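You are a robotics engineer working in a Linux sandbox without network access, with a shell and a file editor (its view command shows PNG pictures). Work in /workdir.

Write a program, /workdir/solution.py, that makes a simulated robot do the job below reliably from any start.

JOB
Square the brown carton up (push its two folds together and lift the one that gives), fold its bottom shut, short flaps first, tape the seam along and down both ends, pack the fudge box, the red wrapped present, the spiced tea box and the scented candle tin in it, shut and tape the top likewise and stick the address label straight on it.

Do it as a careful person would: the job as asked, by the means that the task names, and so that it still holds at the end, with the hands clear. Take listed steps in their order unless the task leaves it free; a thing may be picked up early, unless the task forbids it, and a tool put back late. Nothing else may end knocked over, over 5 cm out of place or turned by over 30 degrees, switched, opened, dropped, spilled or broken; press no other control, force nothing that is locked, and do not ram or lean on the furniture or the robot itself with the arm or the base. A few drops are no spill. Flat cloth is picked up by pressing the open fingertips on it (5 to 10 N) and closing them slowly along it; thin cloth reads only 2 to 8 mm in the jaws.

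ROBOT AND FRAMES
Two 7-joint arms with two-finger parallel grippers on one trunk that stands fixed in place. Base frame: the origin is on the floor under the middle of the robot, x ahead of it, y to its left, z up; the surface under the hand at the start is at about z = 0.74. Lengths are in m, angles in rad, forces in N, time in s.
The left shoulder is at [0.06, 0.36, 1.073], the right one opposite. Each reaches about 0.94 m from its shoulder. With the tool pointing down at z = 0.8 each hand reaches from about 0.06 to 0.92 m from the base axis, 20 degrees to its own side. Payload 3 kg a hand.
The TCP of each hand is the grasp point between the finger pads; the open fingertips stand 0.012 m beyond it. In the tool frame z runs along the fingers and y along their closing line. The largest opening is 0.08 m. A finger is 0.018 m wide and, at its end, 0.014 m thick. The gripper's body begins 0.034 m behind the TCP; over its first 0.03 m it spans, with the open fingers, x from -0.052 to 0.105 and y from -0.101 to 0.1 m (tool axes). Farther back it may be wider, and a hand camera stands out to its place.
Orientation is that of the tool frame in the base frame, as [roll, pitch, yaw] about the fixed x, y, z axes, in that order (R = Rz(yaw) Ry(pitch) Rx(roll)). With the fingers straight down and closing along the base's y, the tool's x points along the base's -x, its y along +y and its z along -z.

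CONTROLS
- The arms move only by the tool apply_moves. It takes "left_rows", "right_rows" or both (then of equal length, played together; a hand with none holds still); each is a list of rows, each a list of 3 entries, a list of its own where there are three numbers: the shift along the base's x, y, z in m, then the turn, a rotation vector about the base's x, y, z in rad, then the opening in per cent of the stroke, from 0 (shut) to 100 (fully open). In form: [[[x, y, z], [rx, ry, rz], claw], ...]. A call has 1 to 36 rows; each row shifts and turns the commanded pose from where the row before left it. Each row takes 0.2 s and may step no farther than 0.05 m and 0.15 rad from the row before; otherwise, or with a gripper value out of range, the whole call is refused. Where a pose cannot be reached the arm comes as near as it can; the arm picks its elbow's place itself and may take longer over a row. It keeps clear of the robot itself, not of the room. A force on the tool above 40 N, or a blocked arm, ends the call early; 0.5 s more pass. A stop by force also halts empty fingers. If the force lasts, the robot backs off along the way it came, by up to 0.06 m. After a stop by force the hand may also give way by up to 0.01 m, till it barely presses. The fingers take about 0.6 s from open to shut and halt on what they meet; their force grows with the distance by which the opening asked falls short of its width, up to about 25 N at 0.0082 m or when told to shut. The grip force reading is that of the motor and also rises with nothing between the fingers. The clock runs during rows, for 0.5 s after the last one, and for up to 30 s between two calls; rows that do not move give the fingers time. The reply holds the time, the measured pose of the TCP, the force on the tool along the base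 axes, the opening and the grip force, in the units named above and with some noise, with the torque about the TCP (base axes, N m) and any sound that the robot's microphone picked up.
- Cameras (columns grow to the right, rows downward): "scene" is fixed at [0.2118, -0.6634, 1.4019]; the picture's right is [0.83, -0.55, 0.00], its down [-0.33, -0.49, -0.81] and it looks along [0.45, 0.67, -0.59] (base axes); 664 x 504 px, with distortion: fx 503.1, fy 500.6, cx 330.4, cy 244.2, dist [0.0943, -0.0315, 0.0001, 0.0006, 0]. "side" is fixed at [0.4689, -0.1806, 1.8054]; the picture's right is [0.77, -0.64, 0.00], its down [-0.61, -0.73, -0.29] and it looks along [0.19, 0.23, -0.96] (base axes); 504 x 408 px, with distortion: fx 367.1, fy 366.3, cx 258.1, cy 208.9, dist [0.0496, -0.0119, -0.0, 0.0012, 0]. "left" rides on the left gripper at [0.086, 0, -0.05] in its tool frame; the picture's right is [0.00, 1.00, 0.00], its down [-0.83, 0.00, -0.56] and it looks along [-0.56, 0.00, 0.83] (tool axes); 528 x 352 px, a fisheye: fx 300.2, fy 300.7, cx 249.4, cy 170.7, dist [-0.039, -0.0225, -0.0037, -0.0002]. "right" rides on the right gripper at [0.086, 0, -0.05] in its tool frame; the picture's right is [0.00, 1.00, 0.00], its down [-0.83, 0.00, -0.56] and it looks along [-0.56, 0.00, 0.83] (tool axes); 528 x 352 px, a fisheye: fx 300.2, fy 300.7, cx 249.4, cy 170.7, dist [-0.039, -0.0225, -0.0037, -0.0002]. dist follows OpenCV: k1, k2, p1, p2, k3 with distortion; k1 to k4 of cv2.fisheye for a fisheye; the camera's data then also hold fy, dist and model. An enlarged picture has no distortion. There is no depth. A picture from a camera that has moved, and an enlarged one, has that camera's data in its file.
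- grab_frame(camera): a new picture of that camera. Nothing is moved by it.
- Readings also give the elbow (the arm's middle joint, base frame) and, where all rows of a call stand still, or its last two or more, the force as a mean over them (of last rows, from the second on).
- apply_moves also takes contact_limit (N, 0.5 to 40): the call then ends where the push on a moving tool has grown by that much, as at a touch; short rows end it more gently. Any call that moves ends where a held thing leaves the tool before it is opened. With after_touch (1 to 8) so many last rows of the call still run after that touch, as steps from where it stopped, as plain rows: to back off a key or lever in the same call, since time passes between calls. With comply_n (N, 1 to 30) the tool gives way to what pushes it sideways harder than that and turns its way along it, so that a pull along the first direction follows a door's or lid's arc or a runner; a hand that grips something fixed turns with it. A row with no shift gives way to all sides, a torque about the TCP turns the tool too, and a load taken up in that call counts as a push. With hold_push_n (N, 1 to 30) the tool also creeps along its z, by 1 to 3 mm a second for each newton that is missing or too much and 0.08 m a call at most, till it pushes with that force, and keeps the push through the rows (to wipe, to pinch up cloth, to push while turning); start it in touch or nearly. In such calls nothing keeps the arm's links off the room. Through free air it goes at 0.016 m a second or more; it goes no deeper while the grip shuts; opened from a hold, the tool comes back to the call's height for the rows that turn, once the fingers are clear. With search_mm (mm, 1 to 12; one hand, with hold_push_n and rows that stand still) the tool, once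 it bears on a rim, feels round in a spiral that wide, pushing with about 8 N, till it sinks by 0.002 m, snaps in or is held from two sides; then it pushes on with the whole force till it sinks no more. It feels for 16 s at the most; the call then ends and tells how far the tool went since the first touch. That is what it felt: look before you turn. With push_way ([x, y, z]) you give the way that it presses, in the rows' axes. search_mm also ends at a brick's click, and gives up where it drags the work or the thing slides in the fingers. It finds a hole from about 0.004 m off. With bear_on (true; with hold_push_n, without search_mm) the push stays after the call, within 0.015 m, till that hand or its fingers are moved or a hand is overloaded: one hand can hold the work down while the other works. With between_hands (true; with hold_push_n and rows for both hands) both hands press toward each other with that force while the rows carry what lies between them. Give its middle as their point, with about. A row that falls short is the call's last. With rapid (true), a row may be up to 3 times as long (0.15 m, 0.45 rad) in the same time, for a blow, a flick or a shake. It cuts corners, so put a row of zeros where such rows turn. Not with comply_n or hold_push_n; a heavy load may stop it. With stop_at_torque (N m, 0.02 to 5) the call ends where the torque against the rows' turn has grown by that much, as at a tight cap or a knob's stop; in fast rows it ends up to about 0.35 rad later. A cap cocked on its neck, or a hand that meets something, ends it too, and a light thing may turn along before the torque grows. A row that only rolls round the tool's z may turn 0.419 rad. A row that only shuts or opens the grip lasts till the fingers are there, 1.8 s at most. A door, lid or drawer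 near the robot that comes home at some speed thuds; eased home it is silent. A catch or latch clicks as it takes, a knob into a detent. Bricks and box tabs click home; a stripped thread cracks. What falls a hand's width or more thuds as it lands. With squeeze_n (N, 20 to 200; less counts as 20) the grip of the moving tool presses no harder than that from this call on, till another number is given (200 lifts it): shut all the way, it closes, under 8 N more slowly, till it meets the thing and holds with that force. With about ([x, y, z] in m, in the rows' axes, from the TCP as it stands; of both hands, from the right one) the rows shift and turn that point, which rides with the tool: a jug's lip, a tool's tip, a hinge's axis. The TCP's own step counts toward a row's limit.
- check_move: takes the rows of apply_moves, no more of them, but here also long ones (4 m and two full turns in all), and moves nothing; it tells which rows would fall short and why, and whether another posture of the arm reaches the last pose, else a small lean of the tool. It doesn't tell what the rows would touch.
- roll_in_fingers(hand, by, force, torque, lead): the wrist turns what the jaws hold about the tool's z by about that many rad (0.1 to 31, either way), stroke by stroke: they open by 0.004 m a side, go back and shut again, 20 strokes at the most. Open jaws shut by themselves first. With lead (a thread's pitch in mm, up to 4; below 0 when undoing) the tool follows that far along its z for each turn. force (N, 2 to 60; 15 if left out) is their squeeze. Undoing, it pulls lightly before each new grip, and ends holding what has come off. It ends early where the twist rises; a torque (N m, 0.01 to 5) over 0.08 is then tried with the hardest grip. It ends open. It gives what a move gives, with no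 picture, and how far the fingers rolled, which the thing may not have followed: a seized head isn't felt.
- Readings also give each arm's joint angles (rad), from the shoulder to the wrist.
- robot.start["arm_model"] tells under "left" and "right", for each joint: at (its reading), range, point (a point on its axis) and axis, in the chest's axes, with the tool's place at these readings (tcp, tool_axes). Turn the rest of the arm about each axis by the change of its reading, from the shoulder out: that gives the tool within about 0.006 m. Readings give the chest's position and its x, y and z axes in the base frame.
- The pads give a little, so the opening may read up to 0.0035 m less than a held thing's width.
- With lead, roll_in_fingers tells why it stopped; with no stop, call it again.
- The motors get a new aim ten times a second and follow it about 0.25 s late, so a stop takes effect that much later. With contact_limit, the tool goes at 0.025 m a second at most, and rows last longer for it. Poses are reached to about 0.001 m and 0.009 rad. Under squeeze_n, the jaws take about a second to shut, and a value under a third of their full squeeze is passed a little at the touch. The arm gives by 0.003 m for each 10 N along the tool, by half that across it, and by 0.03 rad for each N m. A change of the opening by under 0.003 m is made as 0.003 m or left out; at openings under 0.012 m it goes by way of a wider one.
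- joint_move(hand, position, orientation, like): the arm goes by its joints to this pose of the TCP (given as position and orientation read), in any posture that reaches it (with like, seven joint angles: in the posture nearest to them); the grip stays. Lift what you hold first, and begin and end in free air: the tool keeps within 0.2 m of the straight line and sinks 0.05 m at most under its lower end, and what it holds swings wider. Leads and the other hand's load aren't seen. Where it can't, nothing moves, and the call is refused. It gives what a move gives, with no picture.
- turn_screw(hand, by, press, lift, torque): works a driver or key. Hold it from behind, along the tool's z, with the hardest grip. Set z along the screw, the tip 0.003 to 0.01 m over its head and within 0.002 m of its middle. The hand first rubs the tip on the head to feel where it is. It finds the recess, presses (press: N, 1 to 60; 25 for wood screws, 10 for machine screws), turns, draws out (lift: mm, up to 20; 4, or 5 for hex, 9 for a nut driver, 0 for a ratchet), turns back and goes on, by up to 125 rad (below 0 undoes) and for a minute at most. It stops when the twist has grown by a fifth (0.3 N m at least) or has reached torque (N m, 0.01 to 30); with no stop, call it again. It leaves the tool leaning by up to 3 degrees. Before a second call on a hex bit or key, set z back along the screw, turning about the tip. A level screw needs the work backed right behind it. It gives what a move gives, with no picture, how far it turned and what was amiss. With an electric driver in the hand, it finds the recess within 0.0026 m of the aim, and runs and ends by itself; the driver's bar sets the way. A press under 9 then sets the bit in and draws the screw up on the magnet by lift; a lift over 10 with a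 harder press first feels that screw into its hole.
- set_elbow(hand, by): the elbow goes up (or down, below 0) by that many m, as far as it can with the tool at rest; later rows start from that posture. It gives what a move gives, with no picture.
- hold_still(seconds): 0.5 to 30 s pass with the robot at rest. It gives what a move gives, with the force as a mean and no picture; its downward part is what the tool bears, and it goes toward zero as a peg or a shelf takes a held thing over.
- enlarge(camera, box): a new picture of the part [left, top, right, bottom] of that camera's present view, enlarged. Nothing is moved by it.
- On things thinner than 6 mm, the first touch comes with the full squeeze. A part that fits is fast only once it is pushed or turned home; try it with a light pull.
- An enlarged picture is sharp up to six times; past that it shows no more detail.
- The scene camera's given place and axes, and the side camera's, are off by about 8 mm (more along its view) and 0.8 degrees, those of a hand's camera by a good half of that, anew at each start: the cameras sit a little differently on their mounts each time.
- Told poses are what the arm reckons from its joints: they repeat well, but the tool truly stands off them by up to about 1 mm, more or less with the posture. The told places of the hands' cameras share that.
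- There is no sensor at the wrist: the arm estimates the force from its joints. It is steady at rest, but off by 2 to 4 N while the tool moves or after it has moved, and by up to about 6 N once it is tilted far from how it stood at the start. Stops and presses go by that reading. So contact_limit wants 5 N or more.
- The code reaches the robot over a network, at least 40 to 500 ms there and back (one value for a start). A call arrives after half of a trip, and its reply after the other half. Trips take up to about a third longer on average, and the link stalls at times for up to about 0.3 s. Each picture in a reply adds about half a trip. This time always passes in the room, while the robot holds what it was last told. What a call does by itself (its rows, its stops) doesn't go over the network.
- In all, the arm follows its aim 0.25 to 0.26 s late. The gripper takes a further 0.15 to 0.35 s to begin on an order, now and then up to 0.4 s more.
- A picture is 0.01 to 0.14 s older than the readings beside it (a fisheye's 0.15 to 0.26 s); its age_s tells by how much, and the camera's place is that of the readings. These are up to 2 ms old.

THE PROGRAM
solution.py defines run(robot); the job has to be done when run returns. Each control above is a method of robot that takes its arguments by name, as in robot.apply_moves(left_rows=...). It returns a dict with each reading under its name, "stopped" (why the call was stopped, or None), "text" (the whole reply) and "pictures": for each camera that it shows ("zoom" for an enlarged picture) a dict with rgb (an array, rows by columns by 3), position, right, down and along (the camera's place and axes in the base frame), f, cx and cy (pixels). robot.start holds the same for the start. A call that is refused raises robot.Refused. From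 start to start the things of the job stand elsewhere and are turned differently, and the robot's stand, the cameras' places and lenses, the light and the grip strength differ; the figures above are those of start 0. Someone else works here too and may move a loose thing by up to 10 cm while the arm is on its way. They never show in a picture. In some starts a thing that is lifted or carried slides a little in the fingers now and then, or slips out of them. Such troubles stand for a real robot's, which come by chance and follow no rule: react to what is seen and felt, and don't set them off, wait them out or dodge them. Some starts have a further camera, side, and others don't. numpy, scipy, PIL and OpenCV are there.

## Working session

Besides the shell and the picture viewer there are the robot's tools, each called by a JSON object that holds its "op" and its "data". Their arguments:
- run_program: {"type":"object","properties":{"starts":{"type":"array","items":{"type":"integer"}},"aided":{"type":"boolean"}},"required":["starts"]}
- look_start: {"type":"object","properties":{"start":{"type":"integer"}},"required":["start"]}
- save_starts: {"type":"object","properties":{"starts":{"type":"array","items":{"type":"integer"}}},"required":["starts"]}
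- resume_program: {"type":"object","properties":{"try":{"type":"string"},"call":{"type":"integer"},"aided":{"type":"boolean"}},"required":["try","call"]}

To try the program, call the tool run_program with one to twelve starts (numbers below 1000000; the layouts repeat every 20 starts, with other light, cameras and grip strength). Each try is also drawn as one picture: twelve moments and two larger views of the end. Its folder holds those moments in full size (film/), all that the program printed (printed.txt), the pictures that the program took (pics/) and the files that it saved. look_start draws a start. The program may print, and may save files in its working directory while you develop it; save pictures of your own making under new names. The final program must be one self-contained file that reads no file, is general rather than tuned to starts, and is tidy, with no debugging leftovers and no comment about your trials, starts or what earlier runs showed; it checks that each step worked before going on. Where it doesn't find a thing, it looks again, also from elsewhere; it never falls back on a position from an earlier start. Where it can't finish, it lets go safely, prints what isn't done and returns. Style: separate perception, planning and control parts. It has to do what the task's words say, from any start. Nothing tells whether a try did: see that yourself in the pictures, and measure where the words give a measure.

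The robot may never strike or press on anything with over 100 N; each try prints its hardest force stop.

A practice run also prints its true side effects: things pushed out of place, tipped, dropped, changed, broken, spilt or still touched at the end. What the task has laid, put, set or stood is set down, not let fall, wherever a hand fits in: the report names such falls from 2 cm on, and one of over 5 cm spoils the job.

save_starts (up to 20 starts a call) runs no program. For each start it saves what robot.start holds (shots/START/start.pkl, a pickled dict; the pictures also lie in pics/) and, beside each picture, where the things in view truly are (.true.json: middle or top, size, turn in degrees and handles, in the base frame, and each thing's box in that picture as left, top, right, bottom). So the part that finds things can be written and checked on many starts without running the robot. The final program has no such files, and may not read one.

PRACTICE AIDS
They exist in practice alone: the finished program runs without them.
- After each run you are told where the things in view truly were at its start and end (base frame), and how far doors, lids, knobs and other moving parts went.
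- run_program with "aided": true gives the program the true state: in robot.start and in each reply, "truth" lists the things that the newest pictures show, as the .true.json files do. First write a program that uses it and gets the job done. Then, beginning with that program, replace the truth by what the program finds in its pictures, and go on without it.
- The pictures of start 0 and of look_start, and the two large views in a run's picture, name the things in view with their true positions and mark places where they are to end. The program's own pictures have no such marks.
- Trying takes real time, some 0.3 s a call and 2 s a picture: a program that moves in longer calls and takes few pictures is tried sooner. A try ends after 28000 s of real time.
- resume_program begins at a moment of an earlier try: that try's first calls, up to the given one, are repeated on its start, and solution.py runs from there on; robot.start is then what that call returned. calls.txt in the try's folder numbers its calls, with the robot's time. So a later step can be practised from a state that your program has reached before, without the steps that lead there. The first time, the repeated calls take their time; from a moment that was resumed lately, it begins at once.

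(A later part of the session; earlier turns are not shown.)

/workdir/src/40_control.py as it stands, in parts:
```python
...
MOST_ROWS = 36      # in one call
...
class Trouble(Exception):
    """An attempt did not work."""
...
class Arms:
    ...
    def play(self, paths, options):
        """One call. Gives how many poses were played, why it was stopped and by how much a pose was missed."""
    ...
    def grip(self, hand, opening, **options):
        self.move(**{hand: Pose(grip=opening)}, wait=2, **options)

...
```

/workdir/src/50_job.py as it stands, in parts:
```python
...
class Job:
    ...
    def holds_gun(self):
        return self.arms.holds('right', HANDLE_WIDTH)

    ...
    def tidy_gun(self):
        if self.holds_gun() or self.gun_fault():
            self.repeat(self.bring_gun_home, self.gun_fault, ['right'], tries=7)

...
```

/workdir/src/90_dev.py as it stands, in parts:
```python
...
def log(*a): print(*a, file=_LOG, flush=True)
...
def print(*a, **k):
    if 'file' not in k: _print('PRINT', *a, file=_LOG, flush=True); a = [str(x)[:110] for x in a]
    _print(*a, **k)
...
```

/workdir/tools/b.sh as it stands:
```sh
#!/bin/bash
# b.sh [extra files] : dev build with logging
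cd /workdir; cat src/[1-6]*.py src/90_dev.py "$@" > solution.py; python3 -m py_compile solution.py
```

```bash
cd /workdir && cat > dev/inj.py <<'E'
import zlib
def inject(job, phase, frac):
    """dev: opens the jaws for a moment in that phase"""
    arms=job.arms; old=arms.play; st=dict(done=False,n=0)
    def play_(paths, options):
        f=sys._getframe(1); who=[]
        while f: who.append(f.f_code.co_name); f=f.f_back
        if not st['done'] and 'right' in paths and job.holds_gun() and 'grip' not in who and 'true_up' not in who:
            ph=None
            if 'fetch_gun' in who: ph=st['n']; st['n']+=1
            if 'lay_gun_down' in who and 'travel' in who: ph=9
            if ph==phase:
                st['done']=True; P=paths['right'][:MOST_ROWS]; k=int(frac*len(P)); P=(P+[P[-1]]*5)[:k+4]
                P=[p._replace(grip=36) if i>=max(0,k-1) else p for i,p in enumerate(P)]
                log('INJECT',phase,k,len(paths['right']))
                old({'right':P},options); arms.play=old; arms.grip('right',0)
                if not job.holds_gun(): raise Trouble('injected: it left the tool')
                return min(len(P),len(paths['right'])),None,None
        return old(paths,options)
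    arms.play=play_
def main(job, steps):
    rng=np.random.default_rng(zlib.crc32(job.arms.robot.start['pictures']['left']['rgb'].tobytes()))
    phase=rng.choice([0,1,2,9],p=[0.08,0.37,0.2,0.35]); frac=rng.uniform(0.3 if phase==9 else 0.1,0.95)
    inject(job,phase,frac)
    play(job,steps,0,3); log('===== tidy'); job.tidy_gun(); print('DONE')
E
tools/b.sh dev/inj.py
```

```text
(no output)
```

{"op": "run_program", "data": {"starts": [0,1,2,3,4,5,6,7,8,9,10,11], "aided": true}}

```text
start 0: the program ran to its end; ended at 405 s after 150 calls; force stops 0; side effects: none; picture: runs/096_start0/film.png
truly, at the start (base frame, m): brown carton middle [0.653, -0.055, 0.742], turned -70.0 degrees; fudge box middle [0.62, 0.207, 0.761], turned -6.0 degrees; brown carton inside top [0.611, -0.07, 0.818], turned -70.0 degrees; red wrapped present middle [0.528, 0.307, 0.763], turned -4.0 degrees; spiced tea box middle [0.628, 0.299, 0.765], turned -1.0 degrees; scented candle tin middle [0.522, 0.213, 0.764], turned -94.0 degrees; address label middle [0.736, 0.219, 0.815], turned -101.0 degrees; brown carton back bottom flap middle [0.622, -0.226, 0.751], turned to 0.0 degrees (shut 90.0, open 0.0); brown carton front bottom flap middle [0.57, -0.086, 0.742], turned to 0.0 degrees (shut 90.0, open 0.0); brown carton right bottom flap middle [0.638, -0.258, 0.744], turned to -0.0 degrees (shut 90.0, open 0.0); brown carton left bottom flap middle [0.561, -0.052, 0.748], turned to 0.0 degrees (shut 90.0, open 0.0); plywood mat middle [0.575, 0.256, 0.743], turned -94.0 degrees; brown carton back wall middle [0.705, -0.195, 0.751], turned to 178.0 degrees (shut 90.0, open 0.0); brown carton right wall middle [0.718, -0.228, 0.744], turned to 2.0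 degrees (shut 90.0, open 0.0); brown carton left wall middle [0.641, -0.022, 0.748], turned to 2.0 degrees (shut 90.0, open 0.0); red tape gun middle [0.648, -0.417, 0.769], turned 10.0 degrees
truly, at the end (base frame, m): brown carton middle [0.627, -0.008, 0.866], turned 172.0 degrees; fudge box middle [0.62, 0.207, 0.761], turned -6.0 degrees; brown carton inside top [0.616, -0.084, 0.911], turned 172.0 degrees; red wrapped present middle [0.528, 0.307, 0.763], turned -4.0 degrees; spiced tea box middle [0.628, 0.299, 0.765], turned -1.0 degrees; scented candle tin middle [0.522, 0.213, 0.764], turned -94.0 degrees; address label middle [0.736, 0.219, 0.815], turned -101.0 degrees; brown carton front bottom flap middle [0.622, -0.046, 0.917], turned to 90.3 degrees (shut 90.0, open 0.0); brown carton right bottom flap middle [0.54, -0.075, 0.913], turned to 90.0 degrees (shut 90.0, open 0.0); brown carton back bottom flap middle [0.604, -0.121, 0.917], turned to 90.2 degrees (shut 90.0, open 0.0); brown carton left bottom flap middle [0.686, -0.093, 0.913], turned to 90.0 degrees (shut 90.0, open 0.0); red tape gun middle [0.648, -0.415, 0.769], turned 10.0 degrees; brown carton right wall middle [0.502, -0.068, 0.866], turned to 87.4 degrees (shut 90.0, open 0.0); brown carton back wall middle [0.599, -0.159, 0.866], turned to 92.6 degrees (shut 90.0, open 0.0); brown carton left wall middle [0.724, -0.1, 0.866], turned to 87.4 degrees (shut 90.0, open 0.0); brown carton front top flap middle [0.627, -0.009, 0.778], turned to 1.1 degrees (shut 90.0, open 0.0)
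truly, parts that move: brown carton back bottom flap turns from 90 (shut) to 0 (open) degrees: 0 at the start, -61.8 to 90.3 on the way, 90.2 at the end; brown carton front bottom flap turns from 90 (shut) to 0 (open) degrees: 0 at the start, -78.2 to 90.3 on the way, 90.3 at the end; brown carton right bottom flap turns from 90 (shut) to 0 (open) degrees: -0 at the start, -0 to 123.7 on the way, 90 at the end; brown carton left bottom flap turns from 90 (shut) to 0 (open) degrees: 0 at the start, 0 to 123 on the way, 90 at the end; brown carton back wall turns from 90 (shut) to 0 (open) degrees: 178 at the start, 45 to 178 on the way, 92.6 at the end; brown carton right wall turns from 90 (shut) to 0 (open) degrees: 2 at the start, 2 to 135 on the way, 87.4 at the end; brown carton left wall turns from 90 (shut) to 0 (open) degrees: 2 at the start, 2 to 135 on the way, 87.4 at the end; brown carton left top flap turns from 90 (shut) to 0 (open) degrees: 0 at the start, 0 to 0 on the way, -0 at the end
Trouble: injected: it left the tool
DONE

start 1: the program ran to its end; ended at 393 s after 151 calls; force stops 0; side effects: none; picture: runs/096_start1/film.png
truly, at the start (base frame, m): brown carton middle [0.631, -0.094, 0.742], turned -76.0 degrees; fudge box middle [0.65, 0.204, 0.761], turned 5.0 degrees; brown carton inside top [0.588, -0.105, 0.818], turned -76.0 degrees; red wrapped present middle [0.54, 0.284, 0.763], turned 7.0 degrees; spiced tea box middle [0.64, 0.295, 0.765], turned 10.0 degrees; scented candle tin middle [0.552, 0.191, 0.764], turned -83.0 degrees; address label middle [0.764, 0.203, 0.815], turned -104.0 degrees; plywood mat middle [0.596, 0.243, 0.743], turned -83.0 degrees; brown carton back bottom flap middle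 [0.581, -0.261, 0.751], turned to 0.0 degrees (shut 90.0, open 0.0); label feeder middle [0.789, 0.197, 0.777], turned -104.0 degrees; brown carton front bottom flap middle [0.545, -0.115, 0.742], turned to 0.0 degrees (shut 90.0, open 0.0); brown carton back wall middle [0.667, -0.24, 0.751], turned to 178.0 degrees (shut 90.0, open 0.0); brown carton left bottom flap middle [0.54, -0.08, 0.748], turned to 0.0 degrees (shut 90.0, open 0.0); brown carton left wall middle [0.623, -0.06, 0.748], turned to 2.0 degrees (shut 90.0, open 0.0); brown carton back top flap middle [0.753, -0.218, 0.751], turned to 0.0 degrees (shut 90.0, open 0.0); red tape gun middle [0.649, -0.42, 0.769], turned 10.0 degrees
truly, at the end (base frame, m): brown carton middle [0.632, -0.008, 0.866], turned 169.0 degrees; fudge box middle [0.65, 0.204, 0.761], turned 5.0 degrees; brown carton inside top [0.618, -0.083, 0.911], turned 169.0 degrees; red wrapped present middle [0.54, 0.284, 0.763], turned 7.0 degrees; spiced tea box middle [0.64, 0.295, 0.765], turned 10.0 degrees; scented candle tin middle [0.552, 0.191, 0.764], turned -83.0 degrees; address label middle [0.764, 0.203, 0.815], turned -104.0 degrees; brown carton front bottom flap middle [0.625, -0.045, 0.917], turned to 90.3 degrees (shut 90.0, open 0.0); brown carton right bottom flap middle [0.542, -0.07, 0.913], turned to 90.0 degrees (shut 90.0, open 0.0); brown carton back bottom flap middle [0.604, -0.12, 0.917], turned to 90.3 degrees (shut 90.0, open 0.0); brown carton left bottom flap middle [0.687, -0.095, 0.913], turned to 90.0 degrees (shut 90.0, open 0.0); red tape gun middle [0.65, -0.42, 0.769], turned 10.0 degrees; brown carton right wall middle [0.505, -0.062, 0.866], turned to 87.4 degrees (shut 90.0, open 0.0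); brown carton back wall middle [0.597, -0.158, 0.866], turned to 92.6 degrees (shut 90.0, open 0.0); brown carton left wall middle [0.724, -0.104, 0.866], turned to 87.4 degrees (shut 90.0, open 0.0); brown carton front top flap middle [0.632, -0.009, 0.778], turned to 1.7 degrees (shut 90.0, open 0.0)
truly, parts that move: brown carton back bottom flap turns from 90 (shut) to 0 (open) degrees: 0 at the start, -63 to 90.3 on the way, 90.3 at the end; brown carton front bottom flap turns from 90 (shut) to 0 (open) degrees: 0 at the start, -79.5 to 90.3 on the way, 90.3 at the end; brown carton back wall turns from 90 (shut) to 0 (open) degrees: 178 at the start, 45.4 to 178 on the way, 92.6 at the end; brown carton left bottom flap turns from 90 (shut) to 0 (open) degrees: 0 at the start, 0 to 125 on the way, 90 at the end; brown carton left wall turns from 90 (shut) to 0 (open) degrees: 2 at the start, 2 to 134.6 on the way, 87.4 at the end; brown carton back top flap turns from 90 (shut) to 0 (open) degrees: 0 at the start, -1.4 to 1.1 on the way, 0.7 at the end; brown carton left top flap turns from 90 (shut) to 0 (open) degrees: 0 at the start, 0 to 0 on the way, 0 at the end; brown carton right bottom flap turns from 90 (shut) to 0 (open) degrees: -0 at the start, -0 to 122.9 on the way, 90 at the end
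Trouble: injected: it left the tool
DONE

start 2: the program ran to its end; ended at 344 s after 150 calls; force stops 0; side effects: none; picture: runs/096_start2/film.png
truly, at the start (base frame, m): brown carton middle [0.658, -0.061, 0.742], turned -83.0 degrees; fudge box middle [0.624, 0.208, 0.761], turned -3.0 degrees; brown carton inside top [0.614, -0.066, 0.818], turned -83.0 degrees; red wrapped present middle [0.529, 0.304, 0.763], turned -1.0 degrees; spiced tea box middle [0.629, 0.3, 0.765], turned 2.0 degrees; scented candle tin middle [0.527, 0.21, 0.764], turned -91.0 degrees; address label middle [0.76, 0.195, 0.815], turned -74.0 degrees; brown carton front bottom flap middle [0.57, -0.071, 0.742], turned to 0.0 degrees (shut 90.0, open 0.0); brown carton left bottom flap middle [0.57, -0.036, 0.748], turned to 0.0 degrees (shut 90.0, open 0.0); brown carton back bottom flap middle [0.587, -0.22, 0.751], turned to 0.0 degrees (shut 90.0, open 0.0); brown carton left wall middle [0.654, -0.026, 0.748], turned to 2.0 degrees (shut 90.0, open 0.0); brown carton back wall middle [0.675, -0.21, 0.751], turned to 178.0 degrees (shut 90.0, open 0.0); plywood mat middle [0.578, 0.255, 0.743], turned -91.0 degrees; brown carton right bottom flap middle [0.595, -0.255, 0.744], turned to -0.0 degrees (shut 90.0, open 0.0); brown carton right wall middle [0.679, -0.245, 0.744], turned to 2.0 degrees (shut 90.0, open 0.0); brown carton front top flap middle [0.747, -0.051, 0.742], turned to 0.0 degrees (shut 90.0, open 0.0)
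truly, at the end (base frame, m): brown carton middle [0.632, -0.014, 0.866], turned 170.0 degrees; fudge box middle [0.624, 0.208, 0.761], turned -3.0 degrees; brown carton inside top [0.62, -0.089, 0.911], turned 170.0 degrees; red wrapped present middle [0.529, 0.304, 0.763], turned -1.0 degrees; spiced tea box middle [0.629, 0.3, 0.765], turned 2.0 degrees; scented candle tin middle [0.527, 0.21, 0.764], turned -91.0 degrees; address label middle [0.76, 0.195, 0.815], turned -74.0 degrees; brown carton front bottom flap middle [0.626, -0.051, 0.917], turned to 90.3 degrees (shut 90.0, open 0.0); brown carton right bottom flap middle [0.543, -0.078, 0.913], turned to 90.0 degrees (shut 90.0, open 0.0); brown carton back bottom flap middle [0.607, -0.126, 0.917], turned to 90.2 degrees (shut 90.0, open 0.0); brown carton left bottom flap middle [0.689, -0.1, 0.913], turned to 90.0 degrees (shut 90.0, open 0.0); red tape gun middle [0.657, -0.399, 0.769], turned 9.0 degrees; brown carton right wall middle [0.506, -0.07, 0.866], turned to 87.4 degrees (shut 90.0, open 0.0); brown carton back wall middle [0.6, -0.164, 0.866], turned to 92.6 degrees (shut 90.0, open 0.0); brown carton left wall middle [0.727, -0.108, 0.866], turned to 87.4 degrees (shut 90.0, open 0.0); brown carton front top flap middle [0.632, -0.014, 0.778], turned to 1.1 degrees (shut 90.0, open 0.0)
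truly, parts that move: brown carton front bottom flap turns from 90 (shut) to 0 (open) degrees: 0 at the start, -79.4 to 90.3 on the way, 90.3 at the end; brown carton left bottom flap turns from 90 (shut) to 0 (open) degrees: 0 at the start, 0 to 124.7 on the way, 90 at the end; brown carton back bottom flap turns from 90 (shut) to 0 (open) degrees: 0 at the start, -62.3 to 90.3 on the way, 90.2 at the end; brown carton left wall turns from 90 (shut) to 0 (open) degrees: 2 at the start, 2 to 135 on the way, 87.4 at the end; brown carton back wall turns from 90 (shut) to 0 (open) degrees: 178 at the start, 45 to 178 on the way, 92.6 at the end; brown carton right bottom flap turns from 90 (shut) to 0 (open) degrees: -0 at the start, -0 to 122.7 on the way, 90 at the end; brown carton right wall turns from 90 (shut) to 0 (open) degrees: 2 at the start, 2 to 135 on the way, 87.4 at the end; brown carton front top flap turns from 90 (shut) to 0 (open) degrees: 0 at the start, 0 to 3.6 on the way, 1.1 at the end
Trouble: injected: it left the tool
DONE

start 3: the program ran to its end; ended at 486 s after 194 calls; force stops 0; side effects: none; picture: runs/096_start3/film.png
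truly, at the start (base frame, m): brown carton middle [0.643, -0.07, 0.742], turned -95.0 degrees; fudge box middle [0.635, 0.2, 0.761], turned -9.0 degrees; brown carton inside top [0.599, -0.067, 0.818], turned -95.0 degrees; red wrapped present middle [0.549, 0.305, 0.763], turned -7.0 degrees; spiced tea box middle [0.648, 0.291, 0.765], turned -4.0 degrees; scented candle tin middle [0.538, 0.212, 0.764], turned -97.0 degrees; address label middle [0.77, 0.196, 0.815], turned -85.0 degrees; brown carton back bottom flap middle [0.542, -0.212, 0.751], turned to 0.0 degrees (shut 90.0, open 0.0); brown carton front bottom flap middle [0.555, -0.063, 0.742], turned to 0.0 degrees (shut 90.0, open 0.0); brown carton left bottom flap middle [0.562, -0.028, 0.748], turned to 0.0 degrees (shut 90.0, open 0.0); brown carton back wall middle [0.63, -0.22, 0.751], turned to 178.0 degrees (shut 90.0, open 0.0); brown carton right bottom flap middle [0.543, -0.247, 0.744], turned to -0.0 degrees (shut 90.0, open 0.0); brown carton left wall middle [0.646, -0.035, 0.748], turned to 2.0 degrees (shut 90.0, open 0.0); brown carton right wall middle [0.627, -0.255, 0.744], turned to 2.0 degrees (shut 90.0, open 0.0); plywood mat middle [0.593, 0.251, 0.743], turned -97.0 degrees; brown carton back top flap middle [0.719, -0.227, 0.751], turned to 0.0 degrees (shut 90.0, open 0.0)
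truly, at the end (base frame, m): brown carton middle [0.629, 0.005, 0.866], turned 173.0 degrees; fudge box middle [0.635, 0.2, 0.761], turned -9.0 degrees; brown carton inside top [0.619, -0.071, 0.911], turned 173.0 degrees; red wrapped present middle [0.549, 0.305, 0.763], turned -7.0 degrees; spiced tea box middle [0.648, 0.291, 0.765], turned -4.0 degrees; scented candle tin middle [0.538, 0.212, 0.764], turned -97.0 degrees; address label middle [0.77, 0.196, 0.815], turned -85.0 degrees; red tape gun middle [0.648, -0.415, 0.769], turned 10.0 degrees; brown carton back wall middle [0.604, -0.147, 0.866], turned to 92.1 degrees (shut 90.0, open 0.0); brown carton front bottom flap middle [0.624, -0.033, 0.917], turned to 90.3 degrees (shut 90.0, open 0.0); brown carton back bottom flap middle [0.609, -0.109, 0.917], turned to 90.3 degrees (shut 90.0, open 0.0); brown carton right bottom flap middle [0.543, -0.063, 0.913], turned to 90.0 degrees (shut 90.0, open 0.0); brown carton left bottom flap middle [0.69, -0.079, 0.913], turned to 90.0 degrees (shut 90.0, open 0.0); brown carton back top flap middle [0.604, -0.147, 0.778], turned to 0.4 degrees (shut 90.0, open 0.0); brown carton right wall middle [0.506, -0.057, 0.866], turned to 87.9 degrees (shut 90.0, open 0.0); brown carton left wall middle [0.728, -0.085, 0.866], turned to 87.9 degrees (shut 90.0, open 0.0)
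truly, parts that move: brown carton back bottom flap turns from 90 (shut) to 0 (open) degrees: 0 at the start, -62 to 90.3 on the way, 90.3 at the end; brown carton front bottom flap turns from 90 (shut) to 0 (open) degrees: 0 at the start, -79.2 to 90.3 on the way, 90.3 at the end; brown carton left bottom flap turns from 90 (shut) to 0 (open) degrees: 0 at the start, 0 to 123.3 on the way, 90 at the end; brown carton back wall turns from 90 (shut) to 0 (open) degrees: 178 at the start, 45 to 178 on the way, 92.1 at the end; brown carton right bottom flap turns from 90 (shut) to 0 (open) degrees: -0 at the start, -0 to 123 on the way, 90 at the end; brown carton left wall turns from 90 (shut) to 0 (open) degrees: 2 at the start, 2 to 135 on the way, 87.9 at the end; brown carton right wall turns from 90 (shut) to 0 (open) degrees: 2 at the start, 2 to 135 on the way, 87.9 at the end; brown carton back top flap turns from 90 (shut) to 0 (open) degrees: 0 at the start, -1.8 to 1.9 on the way, 0.4 at the end
Trouble: injected: it left the tool
Fault: the flaps did not stay shut
Fault: the tape gun does not lie in its place
DONE

start 4: the program ran to its end; ended at 429 s after 183 calls; force stops 0; side effects: none; picture: runs/096_start4/film.png
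truly, at the start (base frame, m): brown carton middle [0.634, -0.049, 0.742], turned -101.0 degrees; fudge box middle [0.63, 0.202, 0.761], turned -14.0 degrees; brown carton inside top [0.59, -0.041, 0.818], turned -101.0 degrees; red wrapped present middle [0.553, 0.314, 0.763], turned -12.0 degrees; spiced tea box middle [0.651, 0.292, 0.765], turned -9.0 degrees; scented candle tin middle [0.534, 0.222, 0.764], turned -102.0 degrees; address label middle [0.763, 0.218, 0.815], turned -95.0 degrees; brown carton back bottom flap middle [0.517, -0.179, 0.751], turned to 0.0 degrees (shut 90.0, open 0.0); brown carton back wall middle [0.604, -0.196, 0.751], turned to 178.0 degrees (shut 90.0, open 0.0); plywood mat middle [0.592, 0.257, 0.743], turned -102.0 degrees; brown carton front bottom flap middle [0.547, -0.032, 0.742], turned to 0.0 degrees (shut 90.0, open 0.0); brown carton right bottom flap middle [0.514, -0.214, 0.744], turned to -0.0 degrees (shut 90.0, open 0.0); brown carton left bottom flap middle [0.558, 0.002, 0.748], turned to 0.0 degrees (shut 90.0, open 0.0); brown carton right wall middle [0.597, -0.231, 0.744], turned to 2.0 degrees (shut 90.0, open 0.0); brown carton left wall middle [0.641, -0.015, 0.748], turned to 2.0 degrees (shut 90.0, open 0.0); brown carton back top flap middle [0.691, -0.214, 0.751], turned to 0.0 degrees (shut 90.0, open 0.0)
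truly, at the end (base frame, m): brown carton middle [0.635, 0.003, 0.866], turned 171.0 degrees; fudge box middle [0.63, 0.202, 0.761], turned -14.0 degrees; brown carton inside top [0.623, -0.073, 0.911], turned 171.0 degrees; red wrapped present middle [0.553, 0.314, 0.763], turned -12.0 degrees; spiced tea box middle [0.651, 0.292, 0.765], turned -9.0 degrees; scented candle tin middle [0.534, 0.222, 0.764], turned -102.0 degrees; address label middle [0.763, 0.218, 0.815], turned -95.0 degrees; red tape gun middle [0.652, -0.407, 0.769], turned 9.0 degrees; brown carton back wall middle [0.605, -0.148, 0.866], turned to 92.1 degrees (shut 90.0, open 0.0); brown carton back bottom flap middle [0.611, -0.11, 0.917], turned to 90.2 degrees (shut 90.0, open 0.0); brown carton front bottom flap middle [0.629, -0.035, 0.917], turned to 90.3 degrees (shut 90.0, open 0.0); brown carton right bottom flap middle [0.547, -0.062, 0.913], turned to 90.0 degrees (shut 90.0, open 0.0); brown carton left bottom flap middle [0.693, -0.083, 0.913], turned to 90.0 degrees (shut 90.0, open 0.0); brown carton back top flap middle [0.605, -0.148, 0.778], turned to -0.2 degrees (shut 90.0, open 0.0); brown carton left wall middle [0.73, -0.091, 0.866], turned to 87.9 degrees (shut 90.0, open 0.0); brown carton right wall middle [0.51, -0.055, 0.866], turned to 87.9 degrees (shut 90.0, open 0.0)
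truly, parts that move: brown carton back bottom flap turns from 90 (shut) to 0 (open) degrees: 0 at the start, -62.4 to 90.3 on the way, 90.2 at the end; brown carton back wall turns from 90 (shut) to 0 (open) degrees: 178 at the start, 45.1 to 178 on the way, 92.1 at the end; brown carton front bottom flap turns from 90 (shut) to 0 (open) degrees: 0 at the start, -79.2 to 90.3 on the way, 90.3 at the end; brown carton right bottom flap turns from 90 (shut) to 0 (open) degrees: -0 at the start, -0 to 124.5 on the way, 90 at the end; brown carton left bottom flap turns from 90 (shut) to 0 (open) degrees: 0 at the start, 0 to 123.1 on the way, 90 at the end; brown carton right wall turns from 90 (shut) to 0 (open) degrees: 2 at the start, 2 to 134.9 on the way, 87.9 at the end; brown carton left wall turns from 90 (shut) to 0 (open) degrees: 2 at the start, 2 to 134.9 on the way, 87.9 at the end; brown carton back top flap turns from 90 (shut) to 0 (open) degrees: 0 at the start, -1.4 to 1.9 on the way, -0.2 at the end
Trouble: injected: it left the tool
Fault: the flaps did not stay shut
DONE

start 5: the program ran to its end; ended at 536 s after 263 calls; force stops 0; side effects: none; picture: runs/096_start5/film.png
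truly, at the start (base frame, m): brown carton middle [0.651, -0.068, 0.742], turned -91.0 degrees; fudge box middle [0.633, 0.206, 0.761], turned 1.0 degrees; brown carton inside top [0.606, -0.067, 0.818], turned -91.0 degrees; red wrapped present middle [0.53, 0.295, 0.763], turned 3.0 degrees; spiced tea box middle [0.63, 0.298, 0.765], turned 6.0 degrees; scented candle tin middle [0.535, 0.201, 0.764], turned -87.0 degrees; address label middle [0.74, 0.207, 0.815], turned -93.0 degrees; brown carton back wall middle [0.649, -0.218, 0.751], turned to 178.0 degrees (shut 90.0, open 0.0); brown carton back bottom flap middle [0.56, -0.217, 0.751], turned to 0.0 degrees (shut 90.0, open 0.0); brown carton right wall middle [0.648, -0.253, 0.744], turned to 2.0 degrees (shut 90.0, open 0.0); brown carton right bottom flap middle [0.563, -0.252, 0.744], turned to -0.0 degrees (shut 90.0, open 0.0); brown carton front bottom flap middle [0.562, -0.067, 0.742], turned to 0.0 degrees (shut 90.0, open 0.0); brown carton back top flap middle [0.737, -0.219, 0.751], turned to 0.0 degrees (shut 90.0, open 0.0); brown carton left wall middle [0.651, -0.033, 0.748], turned to 2.0 degrees (shut 90.0, open 0.0); brown carton left bottom flap middle [0.566, -0.032, 0.748], turned to 0.0 degrees (shut 90.0, open 0.0); brown carton front top flap middle [0.74, -0.069, 0.742], turned to 0.0 degrees (shut 90.0, open 0.0)
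truly, at the end (base frame, m): brown carton middle [0.63, -0.008, 0.866], turned 169.0 degrees; fudge box middle [0.633, 0.206, 0.761], turned 1.0 degrees; brown carton inside top [0.616, -0.084, 0.911], turned 169.0 degrees; red wrapped present middle [0.53, 0.295, 0.763], turned 3.0 degrees; spiced tea box middle [0.63, 0.298, 0.765], turned 6.0 degrees; scented candle tin middle [0.535, 0.201, 0.764], turned -87.0 degrees; address label middle [0.74, 0.207, 0.815], turned -93.0 degrees; brown carton back bottom flap middle [0.6, -0.134, 0.947], turned to 38.8 degrees (shut 90.0, open 0.0); brown carton front bottom flap middle [0.625, -0.032, 0.947], turned to 39.6 degrees (shut 90.0, open 0.0); brown carton right bottom flap middle [0.54, -0.071, 0.914], turned to 88.3 degrees (shut 90.0, open 0.0); brown carton left bottom flap middle [0.685, -0.096, 0.914], turned to 88.4 degrees (shut 90.0, open 0.0); brown carton back wall middle [0.595, -0.158, 0.866], turned to 92.3 degrees (shut 90.0, open 0.0); brown carton right wall middle [0.503, -0.062, 0.866], turned to 87.7 degrees (shut 90.0, open 0.0); brown carton left wall middle [0.722, -0.105, 0.866], turned to 87.7 degrees (shut 90.0, open 0.0)
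truly, parts that move: brown carton back wall turns from 90 (shut) to 0 (open) degrees: 178 at the start, 45.5 to 178 on the way, 92.3 at the end; brown carton back bottom flap turns from 90 (shut) to 0 (open) degrees: 0 at the start, -62.9 to 90.3 on the way, 38.8 at the end; brown carton right wall turns from 90 (shut) to 0 (open) degrees: 2 at the start, 2 to 134.5 on the way, 87.7 at the end; brown carton right bottom flap turns from 90 (shut) to 0 (open) degrees: -0 at the start, -0 to 123.6 on the way, 88.3 at the end; brown carton front bottom flap turns from 90 (shut) to 0 (open) degrees: 0 at the start, -78.5 to 90.3 on the way, 39.6 at the end; brown carton back top flap turns from 90 (shut) to 0 (open) degrees: 0 at the start, -1.3 to 1.3 on the way, 1.1 at the end; brown carton left wall turns from 90 (shut) to 0 (open) degrees: 2 at the start, 2 to 134.5 on the way, 87.7 at the end; brown carton left bottom flap turns from 90 (shut) to 0 (open) degrees: 0 at the start, 0 to 123.7 on the way, 88.4 at the end
Trouble: injected: it left the tool
Fault: the flaps did not stay shut
Trouble: the tape gun was not found
Fault: the flaps did not stay shut
Trouble: the tape gun was not found
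Fault: the flaps did not stay shut
Trouble: the tape gun was not found
Fault: the flaps did not stay shut
Trouble: the tape gun was not found
Fault: the flaps did not stay shut
Failure('the flaps did not stay shut')

start 6: the program ran to its end; ended at 416 s after 187 calls; force stops 0; side effects: none; picture: runs/096_start6/film.png
truly, at the start (base frame, m): brown carton middle [0.644, -0.047, 0.742], turned -76.0 degrees; fudge box middle [0.637, 0.201, 0.761], turned -9.0 degrees; brown carton inside top [0.601, -0.058, 0.818], turned -76.0 degrees; red wrapped present middle [0.55, 0.305, 0.763], turned -7.0 degrees; spiced tea box middle [0.649, 0.292, 0.765], turned -4.0 degrees; scented candle tin middle [0.54, 0.212, 0.764], turned -97.0 degrees; address label middle [0.765, 0.223, 0.815], turned -107.0 degrees; brown carton back bottom flap middle [0.593, -0.214, 0.751], turned to 0.0 degrees (shut 90.0, open 0.0); brown carton front bottom flap middle [0.558, -0.068, 0.742], turned to 0.0 degrees (shut 90.0, open 0.0); brown carton back wall middle [0.679, -0.193, 0.751], turned to 178.0 degrees (shut 90.0, open 0.0); brown carton left bottom flap middle [0.553, -0.033, 0.748], turned to 0.0 degrees (shut 90.0, open 0.0); brown carton right bottom flap middle [0.605, -0.247, 0.744], turned to -0.0 degrees (shut 90.0, open 0.0); plywood mat middle [0.594, 0.252, 0.743], turned -97.0 degrees; brown carton left wall middle [0.636, -0.013, 0.748], turned to 2.0 degrees (shut 90.0, open 0.0); brown carton right wall middle [0.687, -0.227, 0.744], turned to 2.0 degrees (shut 90.0, open 0.0); brown carton back top flap middle [0.766, -0.172, 0.751], turned to 0.0 degrees (shut 90.0, open 0.0)
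truly, at the end (base frame, m): brown carton middle [0.632, -0.001, 0.866], turned 171.0 degrees; fudge box middle [0.637, 0.201, 0.761], turned -9.0 degrees; brown carton inside top [0.62, -0.077, 0.911], turned 171.0 degrees; red wrapped present middle [0.55, 0.305, 0.763], turned -7.0 degrees; spiced tea box middle [0.649, 0.292, 0.765], turned -4.0 degrees; scented candle tin middle [0.54, 0.212, 0.764], turned -97.0 degrees; address label middle [0.765, 0.223, 0.815], turned -107.0 degrees; red tape gun middle [0.649, -0.415, 0.769], turned 6.0 degrees; brown carton back wall middle [0.603, -0.152, 0.866], turned to 92.0 degrees (shut 90.0, open 0.0); brown carton back bottom flap middle [0.609, -0.115, 0.917], turned to 90.2 degrees (shut 90.0, open 0.0); brown carton front bottom flap middle [0.626, -0.039, 0.917], turned to 90.3 degrees (shut 90.0, open 0.0); brown carton right bottom flap middle [0.545, -0.066, 0.913], turned to 90.0 degrees (shut 90.0, open 0.0); brown carton left bottom flap middle [0.691, -0.087, 0.913], turned to 90.0 degrees (shut 90.0, open 0.0); brown carton back top flap middle [0.603, -0.152, 0.778], turned to 0.9 degrees (shut 90.0, open 0.0); brown carton right wall middle [0.507, -0.059, 0.866], turned to 88.0 degrees (shut 90.0, open 0.0); brown carton left wall middle [0.728, -0.095, 0.866], turned to 88.0 degrees (shut 90.0, open 0.0)
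truly, parts that move: brown carton back bottom flap turns from 90 (shut) to 0 (open) degrees: 0 at the start, -62.4 to 90.3 on the way, 90.2 at the end; brown carton front bottom flap turns from 90 (shut) to 0 (open) degrees: 0 at the start, -78.9 to 90.3 on the way, 90.3 at the end; brown carton back wall turns from 90 (shut) to 0 (open) degrees: 178 at the start, 45.1 to 178 on the way, 92 at the end; brown carton left bottom flap turns from 90 (shut) to 0 (open) degrees: 0 at the start, 0 to 123.9 on the way, 90 at the end; brown carton right bottom flap turns from 90 (shut) to 0 (open) degrees: -0 at the start, -0 to 123.9 on the way, 90 at the end; brown carton left wall turns from 90 (shut) to 0 (open) degrees: 2 at the start, 2 to 134.9 on the way, 88 at the end; brown carton right wall turns from 90 (shut) to 0 (open) degrees: 2 at the start, 2 to 134.9 on the way, 88 at the end; brown carton back top flap turns from 90 (shut) to 0 (open) degrees: 0 at the start, -1 to 2.6 on the way, 0.9 at the end
Trouble: injected: it left the tool
Fault: the flaps did not stay shut
DONE

start 7: the program ran to its end; ended at 582 s after 243 calls; force stops 0; side effects: none; picture: runs/096_start7/film.png
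truly, at the start (base frame, m): brown carton middle [0.673, -0.057, 0.742], turned -60.0 degrees; fudge box middle [0.624, 0.205, 0.761], turned 0.0 degrees; brown carton inside top [0.634, -0.079, 0.818], turned -60.0 degrees; red wrapped present middle [0.523, 0.296, 0.763], turned 2.0 degrees; spiced tea box middle [0.623, 0.297, 0.765], turned 5.0 degrees; scented candle tin middle [0.526, 0.202, 0.764], turned -88.0 degrees; address label middle [0.752, 0.213, 0.815], turned -69.0 degrees; plywood mat middle [0.575, 0.249, 0.743], turned -88.0 degrees; brown carton left bottom flap middle [0.581, -0.069, 0.748], turned to 0.0 degrees (shut 90.0, open 0.0); brown carton front bottom flap middle [0.596, -0.101, 0.742], turned to 0.0 degrees (shut 90.0, open 0.0); brown carton back bottom flap middle [0.671, -0.231, 0.751], turned to 0.0 degrees (shut 90.0, open 0.0); brown carton left wall middle [0.655, -0.026, 0.748], turned to 2.0 degrees (shut 90.0, open 0.0); brown carton right bottom flap middle [0.692, -0.259, 0.744], turned to -0.0 degrees (shut 90.0, open 0.0); label feeder middle [0.776, 0.223, 0.777], turned -69.0 degrees; brown carton back wall middle [0.748, -0.186, 0.751], turned to 178.0 degrees (shut 90.0, open 0.0); sponge middle [0.28, 0.588, 0.876]
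truly, at the end (base frame, m): brown carton middle [0.629, 0.001, 0.866], turned 172.0 degrees; fudge box middle [0.624, 0.205, 0.761], turned 0.0 degrees; brown carton inside top [0.618, -0.075, 0.911], turned 172.0 degrees; red wrapped present middle [0.523, 0.296, 0.763], turned 2.0 degrees; spiced tea box middle [0.623, 0.297, 0.765], turned 5.0 degrees; scented candle tin middle [0.526, 0.202, 0.764], turned -88.0 degrees; address label middle [0.752, 0.213, 0.815], turned -69.0 degrees; red tape gun middle [0.65, -0.42, 0.769], turned 10.0 degrees; brown carton back wall middle [0.605, -0.151, 0.866], turned to 90.8 degrees (shut 90.0, open 0.0); brown carton front bottom flap middle [0.624, -0.037, 0.917], turned to 90.3 degrees (shut 90.0, open 0.0); brown carton back bottom flap middle [0.611, -0.113, 0.917], turned to 90.2 degrees (shut 90.0, open 0.0); brown carton right bottom flap middle [0.544, -0.065, 0.913], turned to 90.0 degrees (shut 90.0, open 0.0); brown carton left bottom flap middle [0.69, -0.085, 0.913], turned to 90.0 degrees (shut 90.0, open 0.0); brown carton back top flap middle [0.605, -0.15, 0.778], turned to 0.9 degrees (shut 90.0, open 0.0); brown carton right wall middle [0.506, -0.059, 0.866], turned to 89.2 degrees (shut 90.0, open 0.0); brown carton left wall middle [0.728, -0.091, 0.866], turned to 89.2 degrees (shut 90.0, open 0.0)
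truly, parts that move: brown carton left bottom flap turns from 90 (shut) to 0 (open) degrees: 0 at the start, 0 to 124.6 on the way, 90 at the end; brown carton front bottom flap turns from 90 (shut) to 0 (open) degrees: 0 at the start, -78.7 to 90.3 on the way, 90.3 at the end; brown carton back bottom flap turns from 90 (shut) to 0 (open) degrees: 0 at the start, -63 to 90.3 on the way, 90.2 at the end; brown carton left wall turns from 90 (shut) to 0 (open) degrees: 2 at the start, 2 to 135 on the way, 89.2 at the end; brown carton right bottom flap turns from 90 (shut) to 0 (open) degrees: -0 at the start, -0 to 123 on the way, 90 at the end; brown carton back wall turns from 90 (shut) to 0 (open) degrees: 178 at the start, 45 to 178 on the way, 90.8 at the end; brown carton left top flap turns from 90 (shut) to 0 (open) degrees: 0 at the start, 0 to 0 on the way, 0 at the end; brown carton front top flap turns from 90 (shut) to 0 (open) degrees: 0 at the start, -0.5 to 3.3 on the way, 0.3 at the end
Fault: the flat carton is not where it can be opened
Trouble: injected: it left the tool
Fault: the flaps did not stay shut
Trouble: stopped in row 5 (right hand): the held thing left the tool; the commanded pose is now the measured o
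Fault: the flaps did not stay shut
DONE

start 8: the program ran to its end; ended at 375 s after 153 calls; force stops 0; side effects: none; picture: runs/096_start8/film.png
truly, at the start (base frame, m): brown carton middle [0.659, -0.052, 0.742], turned -84.0 degrees; fudge box middle [0.627, 0.199, 0.761], turned -2.0 degrees; brown carton inside top [0.614, -0.056, 0.818], turned -84.0 degrees; red wrapped present middle [0.529, 0.293, 0.763], turned 0.0 degrees; spiced tea box middle [0.629, 0.291, 0.765], turned 3.0 degrees; scented candle tin middle [0.529, 0.199, 0.764], turned -90.0 degrees; address label middle [0.772, 0.227, 0.815], turned -72.0 degrees; brown carton front bottom flap middle [0.571, -0.061, 0.742], turned to 0.0 degrees (shut 90.0, open 0.0); brown carton back bottom flap middle [0.587, -0.21, 0.751], turned to 0.0 degrees (shut 90.0, open 0.0); brown carton left bottom flap middle [0.571, -0.026, 0.748], turned to 0.0 degrees (shut 90.0, open 0.0); plywood mat middle [0.579, 0.245, 0.743], turned -90.0 degrees; brown carton right bottom flap middle [0.595, -0.245, 0.744], turned to -0.0 degrees (shut 90.0, open 0.0); brown carton back wall middle [0.675, -0.2, 0.751], turned to 178.0 degrees (shut 90.0, open 0.0); brown carton left wall middle [0.655, -0.017, 0.748], turned to 2.0 degrees (shut 90.0, open 0.0); brown carton right wall middle [0.679, -0.236, 0.744], turned to 2.0 degrees (shut 90.0, open 0.0); brown carton front top flap middle [0.747, -0.042, 0.742], turned to 0.0 degrees (shut 90.0, open 0.0)
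truly, at the end (base frame, m): brown carton middle [0.627, -0.01, 0.866], turned 172.0 degrees; fudge box middle [0.627, 0.199, 0.761], turned -2.0 degrees; brown carton inside top [0.616, -0.086, 0.911], turned 172.0 degrees; red wrapped present middle [0.529, 0.293, 0.763], turned 0.0 degrees; spiced tea box middle [0.629, 0.291, 0.765], turned 3.0 degrees; scented candle tin middle [0.529, 0.199, 0.764], turned -90.0 degrees; address label middle [0.772, 0.227, 0.815], turned -72.0 degrees; brown carton front bottom flap middle [0.621, -0.048, 0.917], turned to 90.3 degrees (shut 90.0, open 0.0); brown carton right bottom flap middle [0.539, -0.076, 0.913], turned to 90.0 degrees (shut 90.0, open 0.0); brown carton back bottom flap middle [0.603, -0.124, 0.917], turned to 90.2 degrees (shut 90.0, open 0.0); brown carton left bottom flap middle [0.686, -0.095, 0.913], turned to 90.0 degrees (shut 90.0, open 0.0); red tape gun middle [0.655, -0.4, 0.769], turned 7.0 degrees; brown carton right wall middle [0.502, -0.069, 0.866], turned to 87.4 degrees (shut 90.0, open 0.0); brown carton back wall middle [0.598, -0.161, 0.866], turned to 92.6 degrees (shut 90.0, open 0.0); brown carton left wall middle [0.723, -0.103, 0.866], turned to 87.4 degrees (shut 90.0, open 0.0); brown carton front top flap middle [0.627, -0.011, 0.778], turned to 0.8 degrees (shut 90.0, open 0.0)
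truly, parts that move: brown carton front bottom flap turns from 90 (shut) to 0 (open) degrees: 0 at the start, -78.4 to 90.3 on the way, 90.3 at the end; brown carton back bottom flap turns from 90 (shut) to 0 (open) degrees: 0 at the start, -62.5 to 90.3 on the way, 90.2 at the end; brown carton left bottom flap turns from 90 (shut) to 0 (open) degrees: 0 at the start, 0 to 124.8 on the way, 90 at the end; brown carton right bottom flap turns from 90 (shut) to 0 (open) degrees: -0 at the start, -0 to 124.3 on the way, 90 at the end; brown carton back wall turns from 90 (shut) to 0 (open) degrees: 178 at the start, 45.4 to 178 on the way, 92.6 at the end; brown carton left wall turns from 90 (shut) to 0 (open) degrees: 2 at the start, 2 to 134.6 on the way, 87.4 at the end; brown carton right wall turns from 90 (shut) to 0 (open) degrees: 2 at the start, 2 to 134.6 on the way, 87.4 at the end; brown carton front top flap turns from 90 (shut) to 0 (open) degrees: 0 at the start, -0.2 to 3.1 on the way, 0.8 at the end
Trouble: injected: it left the tool
DONE

start 9: the program ran to its end; ended at 397 s after 146 calls; force stops 0; side effects: none; picture: runs/096_start9/film.png
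truly, at the start (base frame, m): brown carton middle [0.624, -0.055, 0.742], turned -90.0 degrees; fudge box middle [0.627, 0.199, 0.761], turned -2.0 degrees; brown carton inside top [0.579, -0.055, 0.818], turned -90.0 degrees; red wrapped present middle [0.529, 0.293, 0.763], turned 0.0 degrees; spiced tea box middle [0.629, 0.291, 0.765], turned 3.0 degrees; scented candle tin middle [0.529, 0.199, 0.764], turned -90.0 degrees; address label middle [0.753, 0.21, 0.815], turned -90.0 degrees; brown carton back wall middle [0.624, -0.205, 0.751], turned to 178.0 degrees (shut 90.0, open 0.0); brown carton back top flap middle [0.713, -0.205, 0.751], turned to 0.0 degrees (shut 90.0, open 0.0); brown carton right wall middle [0.624, -0.24, 0.744], turned to 2.0 degrees (shut 90.0, open 0.0); brown carton right top flap middle [0.709, -0.24, 0.744], turned to -0.0 degrees (shut 90.0, open 0.0); plywood mat middle [0.579, 0.245, 0.743], turned -90.0 degrees; brown carton back bottom flap middle [0.535, -0.205, 0.751], turned to 0.0 degrees (shut 90.0, open 0.0); brown carton right bottom flap middle [0.539, -0.24, 0.744], turned to -0.0 degrees (shut 90.0, open 0.0); brown carton front top flap middle [0.713, -0.055, 0.742], turned to 0.0 degrees (shut 90.0, open 0.0); brown carton left wall middle [0.624, -0.02, 0.748], turned to 2.0 degrees (shut 90.0, open 0.0)
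truly, at the end (base frame, m): brown carton middle [0.625, -0.013, 0.866], turned 171.0 degrees; fudge box middle [0.627, 0.199, 0.761], turned -2.0 degrees; brown carton inside top [0.613, -0.089, 0.911], turned 171.0 degrees; red wrapped present middle [0.529, 0.293, 0.763], turned 0.0 degrees; spiced tea box middle [0.629, 0.291, 0.765], turned 3.0 degrees; scented candle tin middle [0.529, 0.199, 0.764], turned -90.0 degrees; address label middle [0.753, 0.21, 0.815], turned -90.0 degrees; brown carton back bottom flap middle [0.603, -0.127, 0.917], turned to 90.3 degrees (shut 90.0, open 0.0); brown carton back wall middle [0.597, -0.165, 0.866], turned to 91.5 degrees (shut 90.0, open 0.0); brown carton left bottom flap middle [0.684, -0.1, 0.913], turned to 90.0 degrees (shut 90.0, open 0.0); brown carton right bottom flap middle [0.538, -0.078, 0.913], turned to 90.0 degrees (shut 90.0, open 0.0); brown carton left wall middle [0.721, -0.107, 0.866], turned to 88.5 degrees (shut 90.0, open 0.0); brown carton front bottom flap middle [0.619, -0.051, 0.917], turned to 90.3 degrees (shut 90.0, open 0.0); red tape gun middle [0.489, -0.346, 0.779], turned 15.0 degrees; brown carton back top flap middle [0.597, -0.164, 0.778], turned to 0.5 degrees (shut 90.0, open 0.0); label feeder middle [0.779, 0.21, 0.777], turned -90.0 degrees
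truly, parts that move: brown carton back wall turns from 90 (shut) to 0 (open) degrees: 178 at the start, 45 to 178 on the way, 91.5 at the end; brown carton back top flap turns from 90 (shut) to 0 (open) degrees: 0 at the start, -0.8 to 1.8 on the way, 0.5 at the end; brown carton right wall turns from 90 (shut) to 0 (open) degrees: 2 at the start, 2 to 135 on the way, 88.5 at the end; brown carton right top flap turns from 90 (shut) to 0 (open) degrees: -0 at the start, -0 to -0 on the way, 0 at the end; brown carton back bottom flap turns from 90 (shut) to 0 (open) degrees: 0 at the start, -62.8 to 90.3 on the way, 90.3 at the end; brown carton right bottom flap turns from 90 (shut) to 0 (open) degrees: -0 at the start, -0 to 121.2 on the way, 90 at the end; brown carton front top flap turns from 90 (shut) to 0 (open) degrees: 0 at the start, -0.2 to 3 on the way, 1.1 at the end; brown carton left wall turns from 90 (shut) to 0 (open) degrees: 2 at the start, 2 to 135 on the way, 88.5 at the end
Trouble: injected: it left the tool
Trouble('the tape gun was not found')

start 10: the program ran to its end; ended at 414 s after 183 calls; force stops 0; side effects: none; picture: runs/096_start10/film.png
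truly, at the start (base frame, m): brown carton middle [0.649, -0.072, 0.742], turned -71.0 degrees; fudge box middle [0.621, 0.203, 0.761], turned -4.0 degrees; brown carton inside top [0.607, -0.086, 0.818], turned -71.0 degrees; red wrapped present middle [0.525, 0.3, 0.763], turned -2.0 degrees; spiced tea box middle [0.625, 0.295, 0.765], turned 1.0 degrees; scented candle tin middle [0.523, 0.206, 0.764], turned -92.0 degrees; address label middle [0.766, 0.232, 0.815], turned -88.0 degrees; brown carton back bottom flap middle [0.614, -0.243, 0.751], turned to 0.0 degrees (shut 90.0, open 0.0); brown carton back wall middle [0.698, -0.214, 0.751], turned to 178.0 degrees (shut 90.0, open 0.0); brown carton right bottom flap middle [0.629, -0.275, 0.744], turned to -0.0 degrees (shut 90.0, open 0.0); red tape gun middle [0.65, -0.412, 0.769], turned 6.0 degrees; brown carton back top flap middle [0.782, -0.185, 0.751], turned to 0.0 degrees (shut 90.0, open 0.0); brown carton right top flap middle [0.79, -0.219, 0.744], turned to -0.0 degrees (shut 90.0, open 0.0); plywood mat middle [0.574, 0.25, 0.743], turned -92.0 degrees; brown carton front bottom flap middle [0.565, -0.101, 0.742], turned to 0.0 degrees (shut 90.0, open 0.0); brown carton left bottom flap middle [0.557, -0.066, 0.748], turned to 0.0 degrees (shut 90.0, open 0.0)
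truly, at the end (base frame, m): brown carton middle [0.629, 0.004, 0.866], turned 171.0 degrees; fudge box middle [0.621, 0.203, 0.761], turned -4.0 degrees; brown carton inside top [0.617, -0.072, 0.911], turned 171.0 degrees; red wrapped present middle [0.525, 0.3, 0.763], turned -2.0 degrees; spiced tea box middle [0.625, 0.295, 0.765], turned 1.0 degrees; scented candle tin middle [0.523, 0.206, 0.764], turned -92.0 degrees; address label middle [0.766, 0.232, 0.815], turned -88.0 degrees; red tape gun middle [0.652, -0.411, 0.769], turned 6.0 degrees; brown carton back wall middle [0.6, -0.147, 0.866], turned to 91.9 degrees (shut 90.0, open 0.0); brown carton front bottom flap middle [0.623, -0.034, 0.917], turned to 90.3 degrees (shut 90.0, open 0.0); brown carton back bottom flap middle [0.606, -0.11, 0.917], turned to 90.3 degrees (shut 90.0, open 0.0); brown carton right bottom flap middle [0.542, -0.061, 0.913], turned to 90.0 degrees (shut 90.0, open 0.0); brown carton left bottom flap middle [0.687, -0.083, 0.913], turned to 90.0 degrees (shut 90.0, open 0.0); brown carton back top flap middle [0.6, -0.147, 0.778], turned to 0.7 degrees (shut 90.0, open 0.0); brown carton right wall middle [0.504, -0.054, 0.866], turned to 88.1 degrees (shut 90.0, open 0.0); brown carton left wall middle [0.725, -0.09, 0.866], turned to 88.1 degrees (shut 90.0, open 0.0)
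truly, parts that move: brown carton back bottom flap turns from 90 (shut) to 0 (open) degrees: 0 at the start, -63.1 to 90.3 on the way, 90.3 at the end; brown carton back wall turns from 90 (shut) to 0 (open) degrees: 178 at the start, 45.5 to 178 on the way, 91.9 at the end; brown carton right bottom flap turns from 90 (shut) to 0 (open) degrees: -0 at the start, -0 to 123.6 on the way, 90 at the end; brown carton back top flap turns from 90 (shut) to 0 (open) degrees: 0 at the start, -1 to 2 on the way, 0.7 at the end; brown carton right top flap turns from 90 (shut) to 0 (open) degrees: -0 at the start, -0 to 0.4 on the way, 0.4 at the end; brown carton front bottom flap turns from 90 (shut) to 0 (open) degrees: 0 at the start, -79.4 to 90.3 on the way, 90.3 at the end; brown carton left bottom flap turns from 90 (shut) to 0 (open) degrees: 0 at the start, 0 to 124.4 on the way, 90 at the end; brown carton left wall turns from 90 (shut) to 0 (open) degrees: 2 at the start, 2 to 134.5 on the way, 88.1 at the end
Trouble: injected: it left the tool
Fault: the flaps did not stay shut
DONE

start 11: the program ran to its end; ended at 479 s after 217 calls; force stops 0; side effects: none; picture: runs/096_start11/film.png
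truly, at the start (base frame, m): brown carton middle [0.631, -0.078, 0.742], turned -97.0 degrees; fudge box middle [0.629, 0.206, 0.761], turned -6.0 degrees; brown carton inside top [0.587, -0.072, 0.818], turned -97.0 degrees; red wrapped present middle [0.537, 0.306, 0.763], turned -4.0 degrees; spiced tea box middle [0.637, 0.297, 0.765], turned -1.0 degrees; scented candle tin middle [0.531, 0.212, 0.764], turned -94.0 degrees; address label middle [0.758, 0.224, 0.815], turned -108.0 degrees; brown carton back wall middle [0.613, -0.226, 0.751], turned to 178.0 degrees (shut 90.0, open 0.0); brown carton right wall middle [0.609, -0.261, 0.744], turned to 2.0 degrees (shut 90.0, open 0.0); brown carton back bottom flap middle [0.525, -0.215, 0.751], turned to 0.0 degrees (shut 90.0, open 0.0); brown carton right bottom flap middle [0.524, -0.251, 0.744], turned to -0.0 degrees (shut 90.0, open 0.0); brown carton back top flap middle [0.701, -0.237, 0.751], turned to 0.0 degrees (shut 90.0, open 0.0); brown carton right top flap middle [0.693, -0.272, 0.744], turned to -0.0 degrees (shut 90.0, open 0.0); brown carton front bottom flap middle [0.543, -0.067, 0.742], turned to 0.0 degrees (shut 90.0, open 0.0); red tape gun middle [0.653, -0.416, 0.769], turned 8.0 degrees; brown carton left wall middle [0.636, -0.043, 0.748], turned to 2.0 degrees (shut 90.0, open 0.0)
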